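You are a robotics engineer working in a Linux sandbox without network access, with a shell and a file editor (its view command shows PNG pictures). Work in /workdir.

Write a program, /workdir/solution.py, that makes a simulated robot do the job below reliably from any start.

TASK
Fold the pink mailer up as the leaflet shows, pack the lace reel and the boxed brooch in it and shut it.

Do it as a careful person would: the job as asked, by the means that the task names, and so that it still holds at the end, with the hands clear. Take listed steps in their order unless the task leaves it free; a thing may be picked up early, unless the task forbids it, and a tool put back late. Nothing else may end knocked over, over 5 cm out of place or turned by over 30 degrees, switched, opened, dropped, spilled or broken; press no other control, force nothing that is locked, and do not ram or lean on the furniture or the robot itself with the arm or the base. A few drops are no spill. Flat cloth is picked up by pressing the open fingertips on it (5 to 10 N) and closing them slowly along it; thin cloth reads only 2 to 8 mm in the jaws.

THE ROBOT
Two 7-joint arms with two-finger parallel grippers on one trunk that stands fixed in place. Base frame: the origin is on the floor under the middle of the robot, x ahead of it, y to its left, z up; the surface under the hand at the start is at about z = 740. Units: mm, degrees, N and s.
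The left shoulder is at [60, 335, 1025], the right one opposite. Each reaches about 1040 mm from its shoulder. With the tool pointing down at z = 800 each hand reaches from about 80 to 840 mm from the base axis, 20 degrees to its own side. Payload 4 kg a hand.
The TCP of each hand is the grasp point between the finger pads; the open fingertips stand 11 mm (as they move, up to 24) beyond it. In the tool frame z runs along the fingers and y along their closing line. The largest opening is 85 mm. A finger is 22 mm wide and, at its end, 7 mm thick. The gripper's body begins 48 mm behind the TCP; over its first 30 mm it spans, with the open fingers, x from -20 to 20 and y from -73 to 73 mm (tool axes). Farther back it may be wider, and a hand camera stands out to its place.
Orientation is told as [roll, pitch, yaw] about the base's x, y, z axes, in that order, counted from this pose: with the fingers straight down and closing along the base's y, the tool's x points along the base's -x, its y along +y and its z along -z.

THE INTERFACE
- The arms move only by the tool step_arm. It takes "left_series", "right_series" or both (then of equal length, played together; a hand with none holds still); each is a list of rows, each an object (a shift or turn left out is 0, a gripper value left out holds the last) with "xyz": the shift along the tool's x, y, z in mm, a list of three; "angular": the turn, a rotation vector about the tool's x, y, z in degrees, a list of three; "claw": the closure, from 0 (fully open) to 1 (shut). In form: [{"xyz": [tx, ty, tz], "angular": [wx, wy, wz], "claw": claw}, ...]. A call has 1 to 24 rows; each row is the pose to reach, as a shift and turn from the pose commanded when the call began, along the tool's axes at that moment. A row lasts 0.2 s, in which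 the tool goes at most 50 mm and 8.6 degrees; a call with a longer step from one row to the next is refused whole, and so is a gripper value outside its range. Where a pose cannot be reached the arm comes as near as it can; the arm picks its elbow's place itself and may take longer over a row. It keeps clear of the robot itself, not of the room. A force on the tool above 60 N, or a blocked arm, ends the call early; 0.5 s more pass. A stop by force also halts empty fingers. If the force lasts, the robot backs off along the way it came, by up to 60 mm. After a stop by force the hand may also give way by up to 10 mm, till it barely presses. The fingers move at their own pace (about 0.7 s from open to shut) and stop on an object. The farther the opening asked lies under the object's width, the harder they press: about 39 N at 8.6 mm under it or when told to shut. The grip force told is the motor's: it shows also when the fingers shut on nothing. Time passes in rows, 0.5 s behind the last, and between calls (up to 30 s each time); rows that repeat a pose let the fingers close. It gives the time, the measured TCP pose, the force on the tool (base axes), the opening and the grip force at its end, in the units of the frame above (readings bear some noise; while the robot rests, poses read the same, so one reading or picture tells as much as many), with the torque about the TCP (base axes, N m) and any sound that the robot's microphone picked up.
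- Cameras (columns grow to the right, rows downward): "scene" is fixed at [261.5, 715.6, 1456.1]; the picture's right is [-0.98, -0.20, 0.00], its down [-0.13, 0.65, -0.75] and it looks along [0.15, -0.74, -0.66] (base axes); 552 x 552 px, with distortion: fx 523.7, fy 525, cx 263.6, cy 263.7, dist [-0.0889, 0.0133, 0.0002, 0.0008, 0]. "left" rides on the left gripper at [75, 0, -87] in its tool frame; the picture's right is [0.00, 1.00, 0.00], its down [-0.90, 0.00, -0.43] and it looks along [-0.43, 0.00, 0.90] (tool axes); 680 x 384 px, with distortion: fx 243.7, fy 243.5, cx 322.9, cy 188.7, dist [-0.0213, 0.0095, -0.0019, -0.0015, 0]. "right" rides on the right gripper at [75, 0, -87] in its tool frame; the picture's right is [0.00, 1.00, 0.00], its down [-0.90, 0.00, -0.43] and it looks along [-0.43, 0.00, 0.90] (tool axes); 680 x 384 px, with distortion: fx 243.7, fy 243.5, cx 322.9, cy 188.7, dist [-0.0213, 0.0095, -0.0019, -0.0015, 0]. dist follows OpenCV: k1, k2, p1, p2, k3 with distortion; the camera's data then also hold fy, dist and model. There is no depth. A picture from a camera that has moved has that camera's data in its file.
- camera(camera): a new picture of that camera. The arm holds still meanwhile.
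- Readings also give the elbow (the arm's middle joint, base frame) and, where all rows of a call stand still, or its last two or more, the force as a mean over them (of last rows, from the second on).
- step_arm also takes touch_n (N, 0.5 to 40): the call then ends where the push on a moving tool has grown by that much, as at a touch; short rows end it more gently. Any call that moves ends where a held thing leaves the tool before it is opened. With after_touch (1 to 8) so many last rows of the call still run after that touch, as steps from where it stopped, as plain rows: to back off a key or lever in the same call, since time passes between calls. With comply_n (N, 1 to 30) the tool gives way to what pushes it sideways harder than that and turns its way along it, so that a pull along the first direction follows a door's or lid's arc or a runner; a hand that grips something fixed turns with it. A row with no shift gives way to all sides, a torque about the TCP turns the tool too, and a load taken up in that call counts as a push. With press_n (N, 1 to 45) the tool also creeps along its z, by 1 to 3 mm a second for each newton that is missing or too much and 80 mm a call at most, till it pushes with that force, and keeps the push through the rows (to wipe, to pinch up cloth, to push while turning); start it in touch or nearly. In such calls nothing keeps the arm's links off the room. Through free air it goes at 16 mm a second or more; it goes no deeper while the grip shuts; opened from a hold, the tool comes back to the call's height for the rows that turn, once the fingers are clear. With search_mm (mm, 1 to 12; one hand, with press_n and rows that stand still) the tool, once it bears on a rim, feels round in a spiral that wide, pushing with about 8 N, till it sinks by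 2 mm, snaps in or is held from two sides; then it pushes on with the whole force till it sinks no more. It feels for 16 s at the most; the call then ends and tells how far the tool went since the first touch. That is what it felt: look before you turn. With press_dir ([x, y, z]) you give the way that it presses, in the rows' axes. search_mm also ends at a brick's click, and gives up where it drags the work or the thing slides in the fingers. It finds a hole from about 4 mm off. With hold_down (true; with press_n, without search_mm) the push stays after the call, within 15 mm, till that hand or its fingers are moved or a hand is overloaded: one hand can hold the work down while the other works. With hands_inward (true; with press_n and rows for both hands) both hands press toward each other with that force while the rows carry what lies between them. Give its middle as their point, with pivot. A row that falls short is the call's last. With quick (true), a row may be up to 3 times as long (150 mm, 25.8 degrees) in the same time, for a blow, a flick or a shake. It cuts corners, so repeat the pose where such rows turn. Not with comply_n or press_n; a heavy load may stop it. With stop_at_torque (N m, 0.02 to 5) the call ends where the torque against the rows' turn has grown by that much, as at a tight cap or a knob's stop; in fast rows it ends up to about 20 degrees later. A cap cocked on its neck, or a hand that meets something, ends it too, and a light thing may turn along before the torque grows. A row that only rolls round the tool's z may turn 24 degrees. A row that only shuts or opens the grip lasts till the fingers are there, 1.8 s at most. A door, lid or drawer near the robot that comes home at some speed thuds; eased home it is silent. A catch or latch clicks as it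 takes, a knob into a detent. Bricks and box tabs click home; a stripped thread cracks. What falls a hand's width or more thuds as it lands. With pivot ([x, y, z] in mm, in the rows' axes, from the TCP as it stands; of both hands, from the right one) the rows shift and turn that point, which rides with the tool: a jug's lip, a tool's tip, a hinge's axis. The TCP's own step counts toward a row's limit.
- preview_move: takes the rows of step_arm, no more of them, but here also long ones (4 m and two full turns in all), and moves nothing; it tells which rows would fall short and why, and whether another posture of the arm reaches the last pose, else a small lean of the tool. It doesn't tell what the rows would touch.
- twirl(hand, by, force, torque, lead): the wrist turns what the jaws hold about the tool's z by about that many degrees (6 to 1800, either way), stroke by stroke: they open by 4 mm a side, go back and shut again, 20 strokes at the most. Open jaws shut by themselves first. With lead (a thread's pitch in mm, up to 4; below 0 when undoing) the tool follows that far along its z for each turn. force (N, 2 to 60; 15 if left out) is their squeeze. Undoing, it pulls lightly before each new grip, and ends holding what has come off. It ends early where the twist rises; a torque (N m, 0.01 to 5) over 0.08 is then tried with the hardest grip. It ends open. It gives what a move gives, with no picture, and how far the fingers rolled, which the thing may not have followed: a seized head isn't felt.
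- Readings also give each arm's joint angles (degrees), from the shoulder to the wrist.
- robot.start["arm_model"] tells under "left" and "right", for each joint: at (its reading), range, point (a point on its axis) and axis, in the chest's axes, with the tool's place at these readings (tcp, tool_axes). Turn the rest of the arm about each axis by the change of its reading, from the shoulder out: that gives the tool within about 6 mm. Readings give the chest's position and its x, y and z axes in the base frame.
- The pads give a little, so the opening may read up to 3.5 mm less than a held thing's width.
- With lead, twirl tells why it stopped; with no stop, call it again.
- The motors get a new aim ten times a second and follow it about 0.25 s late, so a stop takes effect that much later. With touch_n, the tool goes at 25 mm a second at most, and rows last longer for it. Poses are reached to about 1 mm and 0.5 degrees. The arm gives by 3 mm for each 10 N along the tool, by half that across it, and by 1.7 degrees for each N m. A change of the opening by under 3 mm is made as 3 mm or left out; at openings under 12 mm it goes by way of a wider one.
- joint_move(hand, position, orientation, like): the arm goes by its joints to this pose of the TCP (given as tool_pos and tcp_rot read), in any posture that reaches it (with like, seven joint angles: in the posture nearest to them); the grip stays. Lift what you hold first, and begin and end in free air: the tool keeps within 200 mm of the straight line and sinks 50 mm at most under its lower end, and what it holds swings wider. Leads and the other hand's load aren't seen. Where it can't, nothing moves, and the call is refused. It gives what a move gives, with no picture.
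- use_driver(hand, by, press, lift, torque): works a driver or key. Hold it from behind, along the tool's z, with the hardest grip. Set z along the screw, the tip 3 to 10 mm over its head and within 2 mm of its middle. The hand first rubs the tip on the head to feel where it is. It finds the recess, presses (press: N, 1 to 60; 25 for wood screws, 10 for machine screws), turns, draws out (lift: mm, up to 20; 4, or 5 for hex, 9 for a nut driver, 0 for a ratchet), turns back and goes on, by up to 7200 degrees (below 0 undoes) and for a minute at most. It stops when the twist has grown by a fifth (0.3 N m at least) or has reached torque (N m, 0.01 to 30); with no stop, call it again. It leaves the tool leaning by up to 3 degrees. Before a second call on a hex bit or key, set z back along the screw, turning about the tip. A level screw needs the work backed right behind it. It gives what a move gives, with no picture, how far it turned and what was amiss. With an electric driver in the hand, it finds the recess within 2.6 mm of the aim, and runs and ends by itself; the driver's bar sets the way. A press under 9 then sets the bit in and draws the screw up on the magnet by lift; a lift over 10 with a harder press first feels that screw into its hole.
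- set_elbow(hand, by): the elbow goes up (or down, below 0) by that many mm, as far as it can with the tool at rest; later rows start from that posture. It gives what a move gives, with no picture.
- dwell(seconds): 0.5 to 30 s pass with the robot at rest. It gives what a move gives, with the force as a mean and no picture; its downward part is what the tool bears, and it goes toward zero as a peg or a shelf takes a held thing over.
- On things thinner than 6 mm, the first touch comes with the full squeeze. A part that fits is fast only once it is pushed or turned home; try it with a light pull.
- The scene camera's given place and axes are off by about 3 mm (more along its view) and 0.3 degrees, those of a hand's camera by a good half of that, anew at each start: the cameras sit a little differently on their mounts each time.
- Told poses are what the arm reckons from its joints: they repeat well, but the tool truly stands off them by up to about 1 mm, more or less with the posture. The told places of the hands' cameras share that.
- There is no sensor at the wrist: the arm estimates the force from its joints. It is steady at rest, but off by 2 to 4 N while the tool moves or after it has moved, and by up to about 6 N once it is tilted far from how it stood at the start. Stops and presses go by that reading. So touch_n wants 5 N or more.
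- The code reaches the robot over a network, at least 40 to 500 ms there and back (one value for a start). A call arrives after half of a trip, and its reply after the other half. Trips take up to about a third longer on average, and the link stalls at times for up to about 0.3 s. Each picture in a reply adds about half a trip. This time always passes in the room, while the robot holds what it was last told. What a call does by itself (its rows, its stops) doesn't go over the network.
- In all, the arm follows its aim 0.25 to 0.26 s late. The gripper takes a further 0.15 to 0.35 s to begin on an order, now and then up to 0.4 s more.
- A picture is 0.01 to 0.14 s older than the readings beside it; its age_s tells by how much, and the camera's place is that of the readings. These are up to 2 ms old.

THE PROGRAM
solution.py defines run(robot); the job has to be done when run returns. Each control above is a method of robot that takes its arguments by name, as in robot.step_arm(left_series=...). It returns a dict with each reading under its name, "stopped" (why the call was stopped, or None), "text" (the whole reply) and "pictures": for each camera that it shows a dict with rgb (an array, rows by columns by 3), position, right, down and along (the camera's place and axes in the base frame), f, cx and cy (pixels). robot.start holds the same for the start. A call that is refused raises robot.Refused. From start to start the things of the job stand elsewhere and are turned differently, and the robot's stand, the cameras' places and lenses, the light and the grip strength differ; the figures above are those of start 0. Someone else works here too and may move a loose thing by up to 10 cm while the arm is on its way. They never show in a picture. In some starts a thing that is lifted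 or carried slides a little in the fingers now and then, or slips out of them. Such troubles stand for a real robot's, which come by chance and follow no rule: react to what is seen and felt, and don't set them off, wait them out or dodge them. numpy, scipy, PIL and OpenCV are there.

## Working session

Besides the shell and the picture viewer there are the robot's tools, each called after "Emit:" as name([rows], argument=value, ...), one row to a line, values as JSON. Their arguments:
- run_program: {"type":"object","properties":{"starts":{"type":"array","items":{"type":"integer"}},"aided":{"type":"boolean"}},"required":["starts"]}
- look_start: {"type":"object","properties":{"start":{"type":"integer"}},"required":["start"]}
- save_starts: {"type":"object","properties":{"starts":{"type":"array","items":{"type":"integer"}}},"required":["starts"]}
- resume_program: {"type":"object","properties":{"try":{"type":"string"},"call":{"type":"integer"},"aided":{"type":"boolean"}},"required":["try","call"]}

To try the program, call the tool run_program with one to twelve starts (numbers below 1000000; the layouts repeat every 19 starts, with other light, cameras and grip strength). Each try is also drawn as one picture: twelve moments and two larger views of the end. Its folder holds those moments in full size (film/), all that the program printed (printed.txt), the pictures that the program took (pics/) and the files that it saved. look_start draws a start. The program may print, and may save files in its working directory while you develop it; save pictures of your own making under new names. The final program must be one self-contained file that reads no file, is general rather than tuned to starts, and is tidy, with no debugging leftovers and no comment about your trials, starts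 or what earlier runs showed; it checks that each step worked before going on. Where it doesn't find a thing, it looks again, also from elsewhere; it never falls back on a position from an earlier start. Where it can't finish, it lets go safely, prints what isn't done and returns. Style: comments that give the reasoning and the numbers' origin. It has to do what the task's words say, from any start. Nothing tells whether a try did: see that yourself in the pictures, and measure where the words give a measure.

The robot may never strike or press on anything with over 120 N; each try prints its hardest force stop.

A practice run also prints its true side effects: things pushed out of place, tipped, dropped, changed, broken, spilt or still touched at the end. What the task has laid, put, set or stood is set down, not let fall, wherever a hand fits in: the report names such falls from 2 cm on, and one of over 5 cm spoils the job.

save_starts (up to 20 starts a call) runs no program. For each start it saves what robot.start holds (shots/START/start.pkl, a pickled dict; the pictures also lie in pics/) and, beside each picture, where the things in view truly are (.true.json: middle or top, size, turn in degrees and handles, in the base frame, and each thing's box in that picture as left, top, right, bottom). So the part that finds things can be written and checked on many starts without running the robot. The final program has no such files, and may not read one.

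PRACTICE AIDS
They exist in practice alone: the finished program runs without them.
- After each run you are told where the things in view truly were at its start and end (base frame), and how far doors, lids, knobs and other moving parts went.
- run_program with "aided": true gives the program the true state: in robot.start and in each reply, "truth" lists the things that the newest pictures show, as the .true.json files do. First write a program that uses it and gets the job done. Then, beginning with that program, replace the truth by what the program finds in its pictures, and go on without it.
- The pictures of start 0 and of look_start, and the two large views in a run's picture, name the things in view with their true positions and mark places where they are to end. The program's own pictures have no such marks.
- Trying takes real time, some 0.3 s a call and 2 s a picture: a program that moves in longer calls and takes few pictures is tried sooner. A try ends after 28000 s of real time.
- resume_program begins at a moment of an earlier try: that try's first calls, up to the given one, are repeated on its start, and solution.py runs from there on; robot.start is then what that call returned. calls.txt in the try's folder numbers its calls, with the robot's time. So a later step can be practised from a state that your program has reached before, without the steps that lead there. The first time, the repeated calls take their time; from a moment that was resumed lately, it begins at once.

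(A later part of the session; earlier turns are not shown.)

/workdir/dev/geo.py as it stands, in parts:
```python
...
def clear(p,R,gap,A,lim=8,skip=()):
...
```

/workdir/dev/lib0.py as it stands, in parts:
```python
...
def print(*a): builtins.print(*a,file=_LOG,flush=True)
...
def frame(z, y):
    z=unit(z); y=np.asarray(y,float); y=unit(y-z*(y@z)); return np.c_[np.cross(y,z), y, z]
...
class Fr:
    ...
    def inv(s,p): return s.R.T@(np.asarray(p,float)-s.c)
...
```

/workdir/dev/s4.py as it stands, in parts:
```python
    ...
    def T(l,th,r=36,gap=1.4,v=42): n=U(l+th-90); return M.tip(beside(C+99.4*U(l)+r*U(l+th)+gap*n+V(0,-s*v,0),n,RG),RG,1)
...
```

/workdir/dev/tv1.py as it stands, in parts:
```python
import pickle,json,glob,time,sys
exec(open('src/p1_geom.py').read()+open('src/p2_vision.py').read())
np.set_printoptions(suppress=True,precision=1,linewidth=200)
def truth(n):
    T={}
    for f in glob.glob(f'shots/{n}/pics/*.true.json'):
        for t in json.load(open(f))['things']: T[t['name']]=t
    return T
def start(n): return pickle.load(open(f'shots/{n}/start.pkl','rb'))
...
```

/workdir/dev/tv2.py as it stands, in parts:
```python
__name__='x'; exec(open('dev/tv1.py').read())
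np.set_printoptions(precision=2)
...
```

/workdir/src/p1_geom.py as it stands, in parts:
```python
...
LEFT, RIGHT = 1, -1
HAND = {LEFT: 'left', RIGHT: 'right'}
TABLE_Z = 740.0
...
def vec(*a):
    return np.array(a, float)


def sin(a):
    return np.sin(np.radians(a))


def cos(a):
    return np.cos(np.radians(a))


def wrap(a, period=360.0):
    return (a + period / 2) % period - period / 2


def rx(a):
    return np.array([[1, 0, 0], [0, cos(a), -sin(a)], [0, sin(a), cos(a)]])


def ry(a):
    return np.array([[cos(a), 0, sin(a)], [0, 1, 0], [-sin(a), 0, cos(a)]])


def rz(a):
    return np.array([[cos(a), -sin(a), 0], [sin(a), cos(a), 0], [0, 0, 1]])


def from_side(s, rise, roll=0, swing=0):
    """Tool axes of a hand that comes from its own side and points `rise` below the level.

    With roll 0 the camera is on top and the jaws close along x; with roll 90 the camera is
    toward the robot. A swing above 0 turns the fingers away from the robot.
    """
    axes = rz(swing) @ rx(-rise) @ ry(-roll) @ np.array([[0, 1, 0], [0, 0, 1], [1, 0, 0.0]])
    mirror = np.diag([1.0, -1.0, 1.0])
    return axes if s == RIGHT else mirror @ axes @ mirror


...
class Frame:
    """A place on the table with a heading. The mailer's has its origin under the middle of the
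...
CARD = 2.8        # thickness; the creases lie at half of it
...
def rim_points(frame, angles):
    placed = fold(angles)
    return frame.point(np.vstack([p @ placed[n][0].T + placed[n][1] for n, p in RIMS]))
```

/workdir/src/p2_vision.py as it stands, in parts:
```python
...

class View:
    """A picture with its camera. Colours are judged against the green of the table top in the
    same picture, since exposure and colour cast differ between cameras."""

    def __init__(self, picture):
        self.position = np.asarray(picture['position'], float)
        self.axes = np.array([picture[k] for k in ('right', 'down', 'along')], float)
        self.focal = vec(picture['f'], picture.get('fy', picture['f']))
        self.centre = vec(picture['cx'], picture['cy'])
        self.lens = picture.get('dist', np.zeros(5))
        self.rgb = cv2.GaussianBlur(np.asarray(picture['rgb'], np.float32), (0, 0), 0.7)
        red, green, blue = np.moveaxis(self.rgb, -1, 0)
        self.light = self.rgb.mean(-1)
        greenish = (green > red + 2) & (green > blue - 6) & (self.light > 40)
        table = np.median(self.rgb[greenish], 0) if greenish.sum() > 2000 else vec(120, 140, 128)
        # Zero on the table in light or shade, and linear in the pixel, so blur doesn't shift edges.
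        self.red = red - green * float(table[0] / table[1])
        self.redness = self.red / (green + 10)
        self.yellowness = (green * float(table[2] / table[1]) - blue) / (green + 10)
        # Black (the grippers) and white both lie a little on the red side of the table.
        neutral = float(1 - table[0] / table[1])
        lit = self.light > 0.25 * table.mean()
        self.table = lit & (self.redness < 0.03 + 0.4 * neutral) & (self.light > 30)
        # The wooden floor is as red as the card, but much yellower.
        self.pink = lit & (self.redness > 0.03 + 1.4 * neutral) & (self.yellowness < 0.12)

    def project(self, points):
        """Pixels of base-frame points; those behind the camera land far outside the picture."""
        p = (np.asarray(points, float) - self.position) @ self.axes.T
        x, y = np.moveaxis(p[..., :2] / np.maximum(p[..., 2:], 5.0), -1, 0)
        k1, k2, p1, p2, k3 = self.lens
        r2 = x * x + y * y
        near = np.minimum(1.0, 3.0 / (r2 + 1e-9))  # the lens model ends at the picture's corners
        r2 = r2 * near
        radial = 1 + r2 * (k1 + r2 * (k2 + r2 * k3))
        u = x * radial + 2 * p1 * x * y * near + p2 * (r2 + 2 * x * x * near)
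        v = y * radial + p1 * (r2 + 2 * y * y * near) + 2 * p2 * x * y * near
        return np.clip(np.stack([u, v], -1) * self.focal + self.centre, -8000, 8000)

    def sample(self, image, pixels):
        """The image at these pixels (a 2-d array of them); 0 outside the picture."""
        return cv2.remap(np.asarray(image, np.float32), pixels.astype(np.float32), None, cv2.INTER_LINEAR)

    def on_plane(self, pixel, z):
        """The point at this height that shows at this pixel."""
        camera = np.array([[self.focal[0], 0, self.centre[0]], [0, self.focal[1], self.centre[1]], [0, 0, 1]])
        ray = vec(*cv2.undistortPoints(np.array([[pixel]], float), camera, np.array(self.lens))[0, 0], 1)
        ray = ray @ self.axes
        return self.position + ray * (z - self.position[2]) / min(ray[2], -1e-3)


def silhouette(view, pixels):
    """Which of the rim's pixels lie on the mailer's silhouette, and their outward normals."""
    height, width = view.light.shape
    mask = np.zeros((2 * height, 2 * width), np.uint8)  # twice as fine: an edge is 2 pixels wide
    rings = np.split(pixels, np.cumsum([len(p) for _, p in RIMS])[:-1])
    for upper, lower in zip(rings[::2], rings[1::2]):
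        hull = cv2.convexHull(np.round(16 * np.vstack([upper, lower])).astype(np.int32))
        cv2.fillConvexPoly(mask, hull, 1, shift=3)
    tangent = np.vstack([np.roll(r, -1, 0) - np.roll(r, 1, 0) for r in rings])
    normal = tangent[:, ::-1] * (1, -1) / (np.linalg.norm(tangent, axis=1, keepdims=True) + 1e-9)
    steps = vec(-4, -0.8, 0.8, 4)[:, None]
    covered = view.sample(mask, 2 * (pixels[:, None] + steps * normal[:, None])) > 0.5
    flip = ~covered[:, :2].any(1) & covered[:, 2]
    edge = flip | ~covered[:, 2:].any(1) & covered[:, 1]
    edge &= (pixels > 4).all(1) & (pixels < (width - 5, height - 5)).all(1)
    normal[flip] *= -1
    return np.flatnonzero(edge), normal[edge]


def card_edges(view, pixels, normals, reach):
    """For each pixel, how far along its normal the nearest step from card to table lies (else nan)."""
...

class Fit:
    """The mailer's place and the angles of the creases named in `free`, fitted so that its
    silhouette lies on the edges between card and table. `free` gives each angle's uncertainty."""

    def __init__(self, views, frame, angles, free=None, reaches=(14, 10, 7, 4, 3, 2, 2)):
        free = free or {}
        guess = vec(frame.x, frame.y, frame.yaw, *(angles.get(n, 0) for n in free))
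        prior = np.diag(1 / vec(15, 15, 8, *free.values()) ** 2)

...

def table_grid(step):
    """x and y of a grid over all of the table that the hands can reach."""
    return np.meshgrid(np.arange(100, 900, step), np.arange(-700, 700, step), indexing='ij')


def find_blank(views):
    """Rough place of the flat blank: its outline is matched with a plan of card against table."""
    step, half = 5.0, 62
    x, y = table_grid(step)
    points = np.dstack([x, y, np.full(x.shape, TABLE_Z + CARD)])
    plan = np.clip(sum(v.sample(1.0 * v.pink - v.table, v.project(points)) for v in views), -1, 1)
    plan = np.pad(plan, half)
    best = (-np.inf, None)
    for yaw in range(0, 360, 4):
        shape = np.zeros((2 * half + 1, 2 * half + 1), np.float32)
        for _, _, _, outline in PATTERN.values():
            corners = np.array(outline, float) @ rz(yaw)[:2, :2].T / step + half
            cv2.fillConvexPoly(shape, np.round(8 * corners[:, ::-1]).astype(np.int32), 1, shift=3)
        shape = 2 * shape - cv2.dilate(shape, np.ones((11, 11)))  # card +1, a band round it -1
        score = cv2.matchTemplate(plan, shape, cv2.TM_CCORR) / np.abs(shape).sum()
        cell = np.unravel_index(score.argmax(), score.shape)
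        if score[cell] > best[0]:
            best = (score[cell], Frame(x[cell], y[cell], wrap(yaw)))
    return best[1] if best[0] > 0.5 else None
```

```bash
cd /workdir; python3 - <<'E'
s=open('src/p1_geom.py').read()
s=s.replace("A swing above 0 turns the fingers away from the robot.","A swing above 0 turns the fingers toward the robot.")
open('src/p1_geom.py','w').write(s)
s=open('src/p2_vision.py').read()
a=s.index('class View:'); b=s.index('    def sample(self')
s=s[:a]+'''class View:
    """A picture with its camera. Colours are judged against the green of the table top in the
    same picture, since exposure and colour cast differ between cameras."""

    def __init__(self, picture, mount=np.zeros(6)):
        self.told = (np.asarray(picture['position'], float),
                     np.array([picture[k] for k in ('right', 'down', 'along')], float))
        self.remount(mount)
        self.focal = vec(picture['f'], picture.get('fy', picture['f']))
        self.centre = vec(picture['cx'], picture['cy'])
        self.lens = picture.get('dist', np.zeros(5))
        self.rgb = cv2.GaussianBlur(np.asarray(picture['rgb'], np.float32), (0, 0), 0.7)
        red, self.green, blue = np.moveaxis(self.rgb, -1, 0)
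        # The table is the greenest large thing in any view; the grippers are darker than 45.
        lit = self.green > min(45, np.median(self.green))
        ratio = red / (self.green + 1)
        table = np.median(self.rgb[lit & (ratio <= np.percentile(ratio[lit], 5) + 0.08)], 0) + 1
        # Zero on the table in light or shade, and linear in the pixel, so blur doesn't shift edges.
        self.red = red - self.green * float(table[0] / table[1])
        self.redness = self.red / (self.green + 10)
        yellowness = (self.green * float(table[2] / table[1]) - blue) / (self.green + 10)
        # Redness is 0 +- 0.04 on the table, about 0.15 on white and 0.35 or more on the card (less
        # where red is overexposed). The wooden floor is as red as the card, but much yellower.
        self.table = (self.redness < 0.075) & (self.green > 0.33 * table[1])
        self.pink = ((self.redness > np.where(red > 240, 0.1, 0.22)) & (red > 0.4 * table[0])
                     & (yellowness < 0.1 * self.redness))

    def remount(self, mount):
        """Correct the told place by a shift along and a turn about the camera's own axes."""
        self.position = self.told[0] + mount[:3] @ self.told[1]
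        self.axes = rx(mount[3]) @ ry(mount[4]) @ rz(mount[5]) @ self.told[1]

    def project(self, points):
        """Pixels of base-frame points; those behind the camera land far outside the picture."""
        p = (np.asarray(points, float) - self.position) @ self.axes.T
        x, y = np.moveaxis(p[..., :2] / np.maximum(p[..., 2:], 5.0), -1, 0)
        k1, k2, p1, p2, k3 = self.lens
        r2 = x * x + y * y
        near = np.minimum(1.0, 3.0 / (r2 + 1e-9))  # the lens model ends at the picture's corners
        r2 = r2 * near
        radial = 1 + r2 * (k1 + r2 * (k2 + r2 * k3))
        u = x * radial + 2 * p1 * x * y * near + p2 * (r2 + 2 * x * x * near)
        v = y * radial + p1 * (r2 + 2 * y * y * near) + 2 * p2 * x * y * near
        return np.clip(np.stack([u, v], -1) * self.focal + self.centre, -8000, 8000)

'''+s[b:]
a=s.index('    def on_plane'); b=s.index('def silhouette')
s=s[:a]+'''    def plan(self, image, x, y, z):
        """The image as it lies on the level plane at height z, at these grids of x and y."""
        return self.sample(image, self.project(np.dstack([x, y, np.full(x.shape, z)])))


'''+s[b:]
s=s.replace("view.light.shape","view.green.shape")
a=s.index('class Fit:'); b=s.index('def table_grid')
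s=s[:a]+'''def fit_outline(views, draw, guess, spread, reaches=(14, 10, 7, 4, 3, 2, 2)):
    """Fit parameters so that the mailer's silhouette lies on the edges between card and table.

    draw(parameters) gives the rim's pixels in each view; guess and spread are the prior; reaches
    are the search widths in pixels. Returns parameters, their spread and the number of points hit.
    """
    prior, p = np.diag(1 / np.square(spread)), guess.copy()
    for reach in reaches:
        moved = [draw(p + step) for step in 0.1 * np.eye(len(p))]
        slopes, misses = [np.zeros((0, len(p)))], [np.zeros(0)]
        for k, (view, pixels) in enumerate(zip(views, draw(p))):
            index, normals = silhouette(view, pixels)
            if len(index):
                misses.append(card_edges(view, pixels[index], normals, reach))
                slopes.append(np.stack([((m[k] - pixels)[index] * normals).sum(1) / 0.1 for m in moved], 1))
        slopes, misses = np.vstack(slopes), np.concatenate(misses)
        slopes, misses = slopes[~np.isnan(misses)], misses[~np.isnan(misses)]
        step = np.zeros(len(p))
        for _ in range(6):  # Cauchy weights; neighbours on an edge count as a quarter each
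            weight = 0.25 / (1 + ((misses - slopes @ step) / (0.3 * reach)) ** 2)
            information = slopes.T @ (weight[:, None] * slopes) + prior
            step = np.linalg.solve(information, slopes.T @ (weight * misses) + prior @ (guess - p))
        p += step
    return p, np.sqrt(np.diag(np.linalg.inv(information))), int((np.abs(misses - slopes @ step) < 1).sum())


class Sighting:
    """The mailer's place, and the angles of the creases in `free` (name -> spread), from pictures."""

    def __init__(self, views, frame, angles, free=None, spread=(10, 10, 5)):
        free = free or {}

        def draw(p):
            points = rim_points(Frame(*p[:3]), {**angles, **dict(zip(free, p[3:]))})
            return [view.project(points) for view in views]

        guess = vec(frame.x, frame.y, frame.yaw, *(angles.get(name, 0) for name in free))
        p, spread, self.support = fit_outline(views, draw, guess, vec(*spread, *free.values()))
        self.frame = Frame(*p[:3])
        self.angles = {**angles, **dict(zip(free, p[3:]))}
        self.spread = dict(zip(['x', 'y', 'yaw', *free], spread))


def calibrate(views, frame):
    """The hand cameras' mounts and the flat blank's place, from views (side -> list) taken with
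    different turns of the wrists: a mount's error turns with the wrist, and the blank stays."""
    def mounts(p):
        return {LEFT: p[3:9], RIGHT: p[9:15]}

    def draw(p):
        points = rim_points(Frame(*p[:3]), {})
        for s in HAND:
            for view in views[s]:
                view.remount(mounts(p)[s])
        return [view.project(points) for s in HAND for view in views[s]]

    mount_spread = [2.0] * 3 + [0.2] * 3  # as the robot's description gives it
    p, _, support = fit_outline([view for s in HAND for view in views[s]], draw,
                                vec(frame.x, frame.y, frame.yaw, *[0] * 12), vec(10, 10, 5, *2 * mount_spread))
    return mounts(p), Frame(*p[:3]), support


'''+s[b:]
s=s.replace("""    points = np.dstack([x, y, np.full(x.shape, TABLE_Z + CARD)])
    plan = np.clip(sum(v.sample(1.0 * v.pink - v.table, v.project(points)) for v in views), -1, 1)
""","""    plan = np.clip(sum(v.plan(1.0 * v.pink - v.table, x, y, TABLE_Z + CARD) for v in views), -1, 1)
""")
s+='''
def find_table_edge(views):
    """x of the table's near edge as a line (slope, intercept) over y, from views straight above it."""
    x, y = table_grid(2.0)
    found = []
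    for view in views:
        top = view.plan(view.table, x, y, TABLE_Z) > 0.5
        # Pieces of the table are large; stray greenish spots on the floor or the stand are not.
        _, labels, stats, _ = cv2.connectedComponentsWithStats(
            cv2.morphologyEx(top.astype(np.uint8), cv2.MORPH_OPEN, np.ones((7, 7))))
        top = (labels > 0) & (stats[labels, cv2.CC_STAT_AREA] > 6000)
        beyond = view.plan(~view.pink, x, y, TABLE_Z) > 0.5  # in view, and not the card's overhang
        found += [(y[i, j], x[i, j]) for j, i in enumerate(top.argmax(0))
                  if i >= 8 and beyond[i - 8:i - 2, j].all() and abs(y[i, j] - view.position[1]) < 350]
    if len(found) < 80:
        return None
    y, x = np.array(found).T
    near = np.abs(x - np.percentile(x, 30)) < 20
    for width in (10, 5, 3):
        line = np.polyfit(y[near], x[near], 1)
        near = np.abs(np.polyval(line, y) - x) < width
        if near.sum() < 80:
            return None
    return line


ITEM_WIDTH, ITEM_HEIGHT = 54.0, 18.0  # both the reel and the brooch's box


def fit_item(view, x, y, z, shape, reach=14):
    """(score, Frame) of the 'round' or 'square' top at height z near x, y. Both tops are lighter
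    than their sides, the table and the card; a score of 1 is a strong step all round."""
    margin = reach + 42
    gx, gy = np.meshgrid(x + np.arange(-margin, margin + 1), y + np.arange(-margin, margin + 1), indexing='ij')
    light = np.log(cv2.GaussianBlur(view.plan(view.green, gx, gy, z), (0, 0), 0.8) + 10)
    slope = np.stack(np.gradient(light))
    slope /= np.linalg.norm(slope, axis=0) + 0.02  # so that a shadow's edge can't outweigh the rest
    if shape == 'round':
        normals = np.c_[cos(np.arange(0, 360, 5)), sin(np.arange(0, 360, 5))]
        points, yaws = ITEM_WIDTH / 2 * normals, [0]
    else:
        normals = np.repeat([(1, 0), (0, 1), (-1, 0), (0, -1)], 18, 0)
        points = ITEM_WIDTH / 2 * normals + np.tile(np.linspace(-24, 24, 18), 4)[:, None] * normals[:, ::-1]
        yaws = range(-45, 45, 2)
    best = (-1.0, None)
    for yaw in yaws:
        turn = rz(yaw)[:2, :2].T
        corners = np.round(points @ turn).astype(int) + 42
        score = sum(-np.tensordot(n, slope[:, i:i + 2 * reach + 1, j:j + 2 * reach + 1], 1)
                    for (i, j), n in zip(corners, normals @ turn)) / len(points)
        i, j = np.unravel_index(score.argmax(), score.shape)
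        if score[i, j] > best[0]:
            best = (score[i, j], Frame(x + i - reach, y + j - reach, yaw))
    return best


def find_items(views):
    """shape -> Frame of the reel and the brooch's box where they lie on the table. Both bear a
    small rose, and unlike the leaflet's drawings they have bare table round them."""
    def ring(inner, outer):
        radius = np.hypot(*np.mgrid[-outer:outer + 1:2, -outer:outer + 1:2])
        inside = (radius >= inner) & (radius <= outer)
        return inside / inside.sum()

    x, y = table_grid(2.0)
    z = TABLE_Z + ITEM_HEIGHT
    best = {}
    for view in views:
        red = view.plan(np.clip(view.redness, 0, 0.8) * (view.green > 45), x, y, z)
        rose = cv2.filter2D(red, -1, ring(0, 4)) - cv2.filter2D(red, -1, ring(14, 18))
        bare = cv2.filter2D(view.plan(view.table, x, y, z), -1, ring(44, 60))
        for i, j in np.argwhere((rose > 0.1) & (rose == cv2.dilate(rose, np.ones((21, 21)))) & (bare > 0.45)):
            score, place, shape = max(((*fit_item(view, x[i, j], y[i, j], z, shape), shape)
                                       for shape in ('round', 'square')), key=lambda fit: fit[0])
            if score > best.get(shape, (0.35,))[0]:
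                best[shape] = (score, place)
    return {shape: place for shape, (_, place) in best.items()}

'''
open('src/p2_vision.py','w').write(s)
s=open('dev/tv1.py').read().replace('Fit([v]','Sighting([v]')
open('dev/tv1.py','w').write(s)
E
cat > dev/tv3.py <<'E'
__name__='x'; exec(open('dev/tv1.py').read())
_fi=fit_item; LOG=[]
def fit_item(v,x,y,z,sh,reach=14):
    r=_fi(v,x,y,z,sh,reach); LOG.append((x,y,sh,r[0])); return r
for n in range(19):
    s=start(n); T=truth(n); vs={k:View(p) for k,p in s['pictures'].items()}; out=[]
    for k,v in vs.items():
        LOG.clear(); I=find_items([v]); o=k[0]+':'
        for sh,nm in (('round','lace reel'),('square','boxed brooch')):
            if sh in I:
                t=T[nm]; o+=' %s[%.0f %.0f%s]'%(sh[0],I[sh].x-t['centre'][0],I[sh].y-t['centre'][1],' %.0f'%wrap(I[sh].yaw-t['yaw'],90) if sh=='square' else '')
        o+=' ('+' '.join('%.2f/%.2f'%(a[3],b[3]) for a,b in zip(LOG[::2],LOG[1::2]))+')'
        out.append(o)
    e=find_table_edge([vs['left'],vs['right']]); e2=find_table_edge([vs['scene']])
    print(n,' | '.join(out),None if e is None else np.round(e*(57,1),1),None if e2 is None else np.round(e2*(57,1),1))
E
python3 dev/tv1.py; python3 dev/tv3.py
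```

```text
0 [-1. -1.  1.] s [-0.1 -4.6  0. ] n499 | r [ 0.3  0.6 -0.1] n343 | l [-1.8 -0.   0. ] n467 0.2 0.1
1 [-2.  0. -1.] s [ 0.6  1.7 -0.3] n477 | r [-0.4  1.8 -0.1] n426 | l [-0.8 -1.7 -0.6] n225 0.2 0.1
2 [3. 2. 0.] s [1.3 1.4 0.5] n353 | r [ 1.3 -2.9  0.7] n315 | l [-1.9  0.5  0.1] n200 0.2 0.1
3 [-3. -1.  0.] s [ 0.8  7.6 -0.3] n277 | r [-2.1 -2.  -0.1] n465 | l [ 0.5 -1.3 -0.1] n403 0.2 0.1
4 [-2.  2.  0.] s [ 5.2 -3.7  0. ] n330 | r [-3.   0.4  0.4] n179 | l [-3.8  1.6 -0.5] n331 0.2 0.1
5 [-2.  4. -2.] s [ 2.3  1.9 -0. ] n539 | r [-3.1  0.9  0. ] n295 | l [-0.2 -1.   0.1] n383 0.2 0.1
6 [ 2. -2. -2.] s [ 6.5 -6.   0.1] n390 | r [-0.2 -2.5 -0. ] n471 | l [-2.9 -2.4  0.4] n396 0.2 0.2
7 [-1.  3.  2.] s [-2.2  3.8  0.4] n344 | r [-0.2  0.8  0.5] n387 | l [-1.   1.2  0.6] n480 0.3 0.2
8 [-3. -1.  1.] s [ 5.1 -2.2 -0.7] n514 | r [-1.3  0.5  0.4] n239 | l [-3.8 -1.1 -0.4] n313 0.3 0.1
9 [0. 1. 0.] s [ 3.4 -0.8  0.1] n387 | r [-1.4  8.8 -0.5] n140 | l [-2.4 -0.5  0.1] n434 0.3 0.2
10 [ 4.  3. -1.] s [ 6.5  4.4 -0.2] n315 | r [-0.2  0.4  0.2] n375 | l [ 0.9  0.3 -0. ] n340 0.3 0.1
11 [ 3.  2. -2.] s [ 5.5 -2.8 -0.4] n530 | r [ 0.3  0.5 -0.4] n333 | l [-4.2  1.2 -0.6] n245 0.3 0.2
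12 [ 0. -5.  2.] s [-1.4 -2.6  0.3] n400 | r [ 1.4 -4.4 -0.1] n286 | l [ 3.1 -1.3 -0.2] n334 0.3 0.1
13 [-3. -2. -1.] s [ 6.5  2.5 -0.5] n335 | r [-2.7 -1.2 -0.2] n450 | l [-0.2 -0.4 -0.2] n347 0.3 0.1
14 [-2.  1.  0.] s [ 0.7  2.8 -0.6] n483 | r [ 0.4 -4.8 -0.8] n393 | l [-0.9 -2.1 -0.6] n461 0.3 0.1
15 [-6.  4.  2.] s [-4.2  8.   0.4] n289 | r [-5.8  2.3  0.1] n233 | l [-1.7  0.8 -0.1] n438 0.3 0.1
16 [7. 0. 1.] s [13.3 -3.5  0.7] n384 | r [-1.9  1.2  0.5] n222 | l [-1.5  1.1  0. ] n197 0.3 0.1
17 [-2.  0.  1.] s [4.4 0.1 0.2] n242 | r [ 1.5 -0.6  0.6] n272 | l [-2.9 -1.7  0.3] n434 0.3 0.1
18 [-3.  0. -1.] s [-0.1  3.6 -0.3] n684 | r [-0.6  0.8 -0.1] n288 | l [-1.4 -0.8 -0.2] n518 0.3 0.2
0 s: r[0 -2] s[0 -4 -1] (0.01/0.05 0.13/0.19 0.06/0.15 0.08/0.08 -0.02/0.01 -0.02/0.07 0.05/0.09 0.88/0.44 0.07/0.11 0.03/0.04 -0.02/0.00 0.44/0.67 0.15/0.16 0.13/0.13 0.17/0.18 0.21/0.13 0.20/0.21) | r: s[-1 1 -1] (0.15/0.34 0.03/0.05 0.42/0.86 0.06/0.09 0.06/0.08 0.12/0.14 0.09/0.16 0.16/0.18 0.25/0.26 0.27/0.40) | l: r[-2 0] s[-2 3 -1] (0.08/0.09 0.00/0.05 0.07/0.10 0.86/0.37 0.08/0.11 0.15/0.19 0.01/0.05 0.03/0.03 0.05/0.15 0.32/0.45 -0.06/0.09 0.06/0.06 0.07/0.11 0.13/0.19 0.19/0.23 0.23/0.23) None None
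1 s: r[1 1] s[-1 4 0] (0.12/0.13 0.01/0.06 0.02/0.05 0.17/0.28 0.13/0.24 0.03/0.03 0.05/0.10 0.78/0.39 0.48/0.70 0.08/0.09 0.03/0.13 0.05/0.04 0.04/0.07 0.02/0.07 0.10/0.10 0.19/0.21 0.28/0.18) | r: s[-1 1 0] (0.03/0.06 0.09/0.15 0.44/0.85 0.07/0.13 0.15/0.14 0.07/0.06 0.07/0.08 0.06/0.11 0.07/0.10 0.05/0.08 0.20/0.24 0.27/0.40) | l: r[2 -2] (0.87/0.42 0.03/0.06 0.07/0.08 0.07/0.10 0.16/0.20 0.15/0.19) None [  0.5 276.9]
2 s: r[1 2] s[1 8 1] (0.05/0.09 0.02/0.10 0.04/0.10 0.07/0.11 0.02/0.10 0.03/0.09 0.08/0.10 0.05/0.15 0.12/0.35 0.06/0.11 0.05/0.12 0.03/0.09 0.08/0.10 0.85/0.39 0.11/0.15 0.46/0.76 0.14/0.36 0.10/0.14 0.08/0.09 0.13/0.15 0.05/0.13 0.07/0.11 0.17/0.17 0.16/0.21 0.13/0.11 0.14/0.11 0.05/0.11 0.20/0.24 0.16/0.20) | r: s[297 179 -31] (0.20/0.31 0.10/0.09 0.06/0.11 0.09/0.15 0.09/0.16 0.09/0.25 0.06/0.10 0.15/0.19 0.26/0.37 0.11/0.10) | l: (0.07/0.09 0.07/0.14 0.17/0.18 0.13/0.14) None None
3 s: r[1 11] s[0 3 1] (0.05/0.13 0.11/0.14 0.00/0.05 0.78/0.51 0.13/0.15 0.10/0.11 -0.03/0.02 -0.03/-0.01 0.39/0.84 0.04/0.09 0.20/0.16 0.11/0.13 0.26/0.22 0.02/0.08 0.17/0.18 0.14/0.14 0.07/0.10 0.25/0.22 0.32/0.41) | r: r[-3 -3] s[-2 -1 1] (0.04/0.12 -0.01/0.11 0.17/0.25 -0.01/0.05 0.02/0.13 0.09/0.18 0.11/0.11 0.01/0.03 0.82/0.51 0.13/0.15 0.11/0.11 -0.03/0.01 0.46/0.78 0.06/0.06 0.21/0.19 0.24/0.23 0.05/0.08 0.24/0.32) | l: r[0 -2] s[0 4 1] (0.16/0.28 0.08/0.14 0.03/0.04 0.87/0.32 0.12/0.13 0.09/0.11 0.02/0.11 -0.04/0.01 0.07/0.20 0.45/0.79 0.01/0.07 0.08/0.10 0.09/0.11 0.17/0.21 0.15/0.21 0.12/0.22 0.11/0.12 0.25/0.28) [  0. 330.] None
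4 s: r[4 -5] s[3 -5 -1] (0.13/0.18 0.14/0.15 0.13/0.16 0.09/0.09 0.13/0.30 0.74/0.45 0.36/0.78 0.06/0.12 0.06/0.14 0.05/0.08 0.05/0.12 0.09/0.10 0.06/0.09 0.04/0.10 0.13/0.15 0.20/0.21 0.27/0.34) | r: s[-2 -1 -1] (0.10/0.30 0.41/0.84 0.04/0.08 0.04/0.07 0.06/0.09 0.05/0.10 0.14/0.17) | l: r[-3 1] (0.07/0.11 0.10/0.15 0.07/0.10 0.08/0.11 0.06/0.12 0.09/0.14 0.06/0.08 0.10/0.17 0.13/0.20 0.06/0.06 0.17/0.23 0.81/0.32 0.10/0.10 0.06/0.09 0.26/0.27 0.06/0.09 0.03/0.10 0.06/0.10 0.11/0.16) [  0.6 378.5] None
5 s: r[3 4] s[2 -1 0] (0.14/0.20 0.07/0.13 0.06/0.09 0.03/0.08 0.09/0.21 0.04/0.08 0.07/0.10 0.04/0.08 0.79/0.50 0.45/0.79 0.11/0.16 0.16/0.17 0.23/0.26 0.13/0.15 0.26/0.37) | r: s[-3 -1 0] (0.42/0.87 0.11/0.35 0.17/0.18 0.11/0.15 0.08/0.16 0.09/0.13 0.19/0.14 0.16/0.34) | l: r[2 -2] (0.86/0.48 0.20/0.35 0.14/0.14 0.12/0.19 0.06/0.12 0.04/0.12 0.05/0.14) None [  0.1 281.9]
6 s: r[5 -3] s[6 -6 -2] (0.13/0.14 0.18/0.22 0.21/0.30 0.06/0.10 0.06/0.10 -0.04/-0.01 0.07/0.24 0.42/0.65 0.82/0.44 0.10/0.11 0.04/0.07 0.02/0.09 0.13/0.21 0.05/0.07 0.06/0.10 0.29/0.17 0.06/0.10 0.04/0.07 0.21/0.23) | r: s[-1 -2 -2] (0.16/0.19 0.11/0.16 0.12/0.31 0.05/0.08 0.09/0.12 0.03/0.05 0.08/0.08 -0.06/0.04 0.16/0.21 0.41/0.83 0.05/0.10 0.08/0.12 0.13/0.22 0.12/0.16 0.04/0.09 0.01/0.05 0.05/0.07 0.20/0.24 0.06/0.08 0.05/0.10) | l: r[-4 -5] s[-1 5 -2] (0.16/0.25 0.03/0.07 0.08/0.10 0.04/0.08 -0.10/0.01 -0.03/0.03 0.13/0.26 0.42/0.75 0.81/0.40 0.09/0.09 0.03/0.06 0.03/0.09 0.06/0.13 0.03/0.06 0.06/0.07 0.21/0.14) [ -0.1 331.2] None
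7 s: r[-4 5] s[-2 2 0] (0.03/0.08 0.14/0.23 0.72/0.53 0.41/0.84 0.12/0.16 0.16/0.21 0.16/0.23 0.17/0.30 0.10/0.18 0.16/0.24 0.29/0.32) | r: s[0 1 0] (0.08/0.28 0.10/0.28 0.15/0.36 0.06/0.09 0.07/0.13 0.10/0.26 0.44/0.82 0.12/0.11 0.06/0.09 0.26/0.30 0.09/0.13 0.11/0.17 0.28/0.42) | l: r[-1 0] s[-1 2 0] (0.17/0.29 0.19/0.40 0.18/0.31 0.13/0.23 0.11/0.21 0.10/0.21 0.09/0.25 0.11/0.26 0.13/0.26 0.08/0.10 0.08/0.16 0.79/0.41 0.14/0.27 0.52/0.78 0.08/0.10 0.06/0.10 0.25/0.28) [ -0.1 332.1] [  0. 330.]
8 s: r[5 0] s[1 -2 -2] (0.12/0.17 0.10/0.17 0.18/0.23 0.86/0.39 0.43/0.76 0.18/0.11 0.10/0.27 0.05/0.10 0.22/0.19 0.05/0.09 0.25/0.24 0.08/0.13 0.31/0.29 0.14/0.15 0.27/0.15 0.05/0.09 0.18/0.22 0.28/0.18 0.17/0.19) | r: s[-1 1 0] (0.43/0.88 0.03/0.09 0.05/0.14 0.07/0.11 0.12/0.15 0.14/0.18 0.14/0.13 0.27/0.28 0.19/0.27 0.26/0.38) | l: r[-2 -1] (0.47/0.26 0.13/0.29 0.08/0.10 0.11/0.19 0.09/0.10 0.07/0.11 0.15/0.19 0.14/0.14 0.18/0.24 0.22/0.22 0.15/0.20 0.12/0.21 0.26/0.26) None [  0.3 284.5]
9 s: r[3 1] s[3 1 0] (0.11/0.18 0.09/0.15 0.11/0.14 0.14/0.16 0.10/0.15 0.15/0.16 0.17/0.20 0.17/0.30 0.19/0.20 0.04/0.13 0.09/0.12 0.87/0.40 0.10/0.15 -0.01/0.01 0.10/0.15 0.43/0.74 0.01/0.10 0.09/0.11 0.19/0.27 0.07/0.07 0.12/0.15 0.09/0.08 0.31/0.28 0.31/0.29 0.21/0.14 0.16/0.19 0.28/0.26 0.17/0.19 -0.01/0.08) | r: s[-3 2 2] (0.18/0.36 0.07/0.16 0.09/0.14 0.04/0.09 0.16/0.19 0.13/0.14 0.23/0.22 0.31/0.27 0.23/0.23) | l: r[-2 -2] s[-3 7 0] (0.19/0.24 0.11/0.12 0.83/0.39 0.11/0.15 0.13/0.20 -0.05/-0.00 0.41/0.55 0.01/0.09 0.13/0.14 0.11/0.15 0.07/0.10 0.06/0.09 0.10/0.09 0.18/0.22 0.36/0.30) [  0.1 231.1] None
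10 s: r[6 4] s[4 2 0] (0.11/0.22 0.18/0.21 0.08/0.08 0.09/0.12 0.03/0.04 0.79/0.51 -0.03/0.02 0.16/0.18 0.07/0.09 0.39/0.84 0.15/0.15 0.10/0.09 0.08/0.10 0.15/0.13 0.27/0.31) | r: r[-2 -3] s[0 2 0] (0.15/0.19 0.18/0.16 0.19/0.17 0.08/0.13 0.12/0.16 0.04/0.11 0.45/0.30 0.17/0.18 -0.05/0.02 0.08/0.09 0.44/0.79 0.12/0.14 0.07/0.12 0.22/0.22 0.16/0.15 0.27/0.35) | l: r[0 0] (0.03/0.11 0.87/0.32 0.15/0.21 0.18/0.29 0.08/0.09 0.08/0.11 0.13/0.16 0.08/0.10 0.22/0.25 0.09/0.17 0.17/0.24 0.09/0.13 0.11/0.13) [ -0.4 332.1] None
11 s: r[5 -3] s[4 -1 0] (0.14/0.20 0.12/0.22 0.13/0.22 0.06/0.15 0.16/0.19 0.11/0.15 0.05/0.06 0.13/0.22 0.12/0.10 0.80/0.50 0.02/0.07 0.11/0.12 0.03/0.05 0.03/0.03 0.43/0.64 0.21/0.24) | r: s[-1 1 0] (0.02/0.07 0.10/0.15 0.13/0.25 -0.06/0.00 0.43/0.84 0.09/0.13 0.11/0.17 0.17/0.21 0.21/0.28 0.29/0.39) | l: r[-2 1] s[262 159 -34] (0.09/0.10 0.88/0.36 0.08/0.11 0.04/0.07 0.16/0.22 0.26/0.29 0.08/0.10 0.18/0.22 0.30/0.38 0.22/0.24) None None
12 s: s[1 -3 1] (0.05/0.10 0.02/0.04 0.44/0.82 -0.00/0.01 0.05/0.07 0.14/0.10 0.20/0.22 0.05/0.13 0.28/0.30) | r: s[1 -3 1] (0.04/0.09 0.46/0.85 0.12/0.13 0.02/0.06 0.03/0.09 0.13/0.13 0.04/0.11 0.14/0.20 0.23/0.28 0.30/0.27 0.25/0.40) | l: r[4 -2] (0.85/0.48 0.06/0.10 0.03/0.06 0.05/0.07 0.09/0.12 0.24/0.30 0.07/0.15 0.10/0.12 0.23/0.24 0.18/0.18 0.18/0.22) None [ -0.3 278.6]
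13 s: r[7 3] s[3 -2 0] (0.16/0.22 0.15/0.18 0.15/0.22 0.21/0.21 0.06/0.08 0.75/0.52 0.41/0.81 0.08/0.10 0.17/0.19 0.02/0.12 0.13/0.20 0.12/0.16 0.09/0.15 0.30/0.29) | r: r[-3 -3] s[-2 -1 0] (0.05/0.07 0.14/0.32 0.83/0.47 0.41/0.79 0.09/0.09 0.04/0.04 0.05/0.07 0.06/0.15 0.04/0.11 0.20/0.24 0.24/0.24 0.08/0.16 0.24/0.27 0.06/0.10 0.09/0.16 0.25/0.36) | l: r[0 -1] (0.10/0.29 0.86/0.42 0.11/0.09 0.03/0.04 0.14/0.15 0.07/0.15 0.08/0.15 0.03/0.09 0.08/0.16 0.06/0.12 0.08/0.11 0.12/0.14 0.22/0.24 0.10/0.15 0.04/0.09 0.18/0.18) [  0.1 330.7] None
14 s: r[0 2] s[-1 3 0] (0.09/0.16 0.12/0.19 -0.01/0.04 0.05/0.07 0.00/0.07 -0.02/0.02 0.14/0.29 0.79/0.45 0.44/0.80 0.06/0.07 0.13/0.13 0.04/0.12 0.11/0.16 0.09/0.14 0.02/0.16 0.03/0.08) | r: r[1 -7] s[-2 -2 0] (0.18/0.29 0.16/0.30 0.13/0.21 0.08/0.12 0.09/0.08 0.17/0.33 0.84/0.53 0.44/0.83 0.07/0.10 0.10/0.10 0.05/0.10 0.10/0.14 0.26/0.36) | l: r[-1 -2] s[-2 2 0] (0.19/0.32 0.09/0.16 0.09/0.08 0.08/0.09 0.10/0.10 0.01/0.05 0.19/0.29 0.16/0.29 0.83/0.39 0.30/0.37 0.05/0.08 0.09/0.09 0.06/0.07 0.14/0.18 0.07/0.10 0.04/0.11 0.10/0.17) [  0.  382.3] [ -0.3 378. ]
15 s: r[-6 8] s[-4 6 1] (0.14/0.17 0.15/0.27 0.10/0.25 -0.05/-0.02 0.04/0.10 0.11/0.14 0.74/0.49 0.03/0.07 0.07/0.10 0.01/0.06 0.32/0.80 0.16/0.11 0.14/0.17 0.10/0.12 0.11/0.17 0.27/0.41 0.11/0.19) | r: s[-6 1 1] (0.05/0.10 0.05/0.08 0.35/0.82 0.01/0.04 0.13/0.12 0.24/0.25 0.14/0.16 0.23/0.30 0.16/0.19 0.27/0.27) | l: r[-1 -1] (0.16/0.26 0.15/0.26 0.20/0.27 0.14/0.24 -0.04/-0.01 0.06/0.07 0.10/0.13 0.82/0.33 0.04/0.08 0.07/0.17 0.07/0.12 0.02/0.05 0.08/0.20 0.18/0.24 0.10/0.13 0.31/0.30 0.16/0.18) [  0.2 332.1] None
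16 s: r[11 0] s[14 -3 -1] (0.16/0.17 0.17/0.20 0.17/0.20 0.20/0.21 0.09/0.13 0.06/0.06 -0.00/0.05 0.05/0.09 0.83/0.48 0.10/0.10 0.45/0.69 0.02/0.10 0.15/0.23 0.04/0.09 0.14/0.14 0.17/0.13 0.04/0.09 0.03/0.07 0.13/0.14 0.18/0.19) | r: (0.17/0.15 0.10/0.13 0.06/0.10 0.05/0.08 0.12/0.17 0.23/0.26 0.22/0.28) | l: s[50 546 -27] (0.25/0.40 0.20/0.30 0.19/0.28 0.06/0.11 0.07/0.12 0.03/0.13 0.05/0.13 0.12/0.16) None None
17 s: r[3 4] s[5 7 0] (0.09/0.19 0.14/0.29 0.14/0.24 -0.03/0.05 0.07/0.11 0.85/0.39 0.07/0.11 0.49/0.66 0.11/0.12 0.09/0.11 0.07/0.08 0.30/0.14 0.12/0.12) | r: s[2 0 0] (0.54/0.89 0.07/0.10 0.09/0.08 0.10/0.12 0.07/0.14 0.30/0.41 0.23/0.30 0.19/0.32) | l: r[-3 -2] s[-2 3 0] (0.13/0.12 0.15/0.16 0.13/0.15 0.08/0.10 0.17/0.30 0.04/0.08 0.08/0.12 0.83/0.37 0.06/0.10 0.44/0.78 0.07/0.09 0.08/0.09 0.19/0.20 0.21/0.11 0.18/0.23) [ -0.2 230.8] None
18 s: r[0 2] s[-1 5 0] (0.12/0.16 0.12/0.18 0.04/0.07 0.09/0.21 0.12/0.20 0.04/0.09 0.79/0.48 0.01/0.05 0.17/0.17 0.46/0.73 0.10/0.10 0.05/0.06 0.01/0.04 0.08/0.12 0.09/0.12 0.12/0.10 0.16/0.20 0.13/0.14 0.04/0.18 0.07/0.06 0.01/0.12 0.24/0.35 0.13/0.13) | r: s[0 3 0] (0.00/0.05 0.44/0.86 0.11/0.15 0.04/0.06 0.10/0.15 0.10/0.15 0.11/0.19 0.16/0.19 0.28/0.39 0.21/0.25) | l: r[-2 -1] (0.10/0.15 0.07/0.11 0.86/0.34 0.02/0.05 0.14/0.18 0.12/0.13 0.06/0.09 0.06/0.07 0.12/0.10 0.08/0.11 0.19/0.24 0.18/0.19 0.02/0.09) None [  0.2 280.6]
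```

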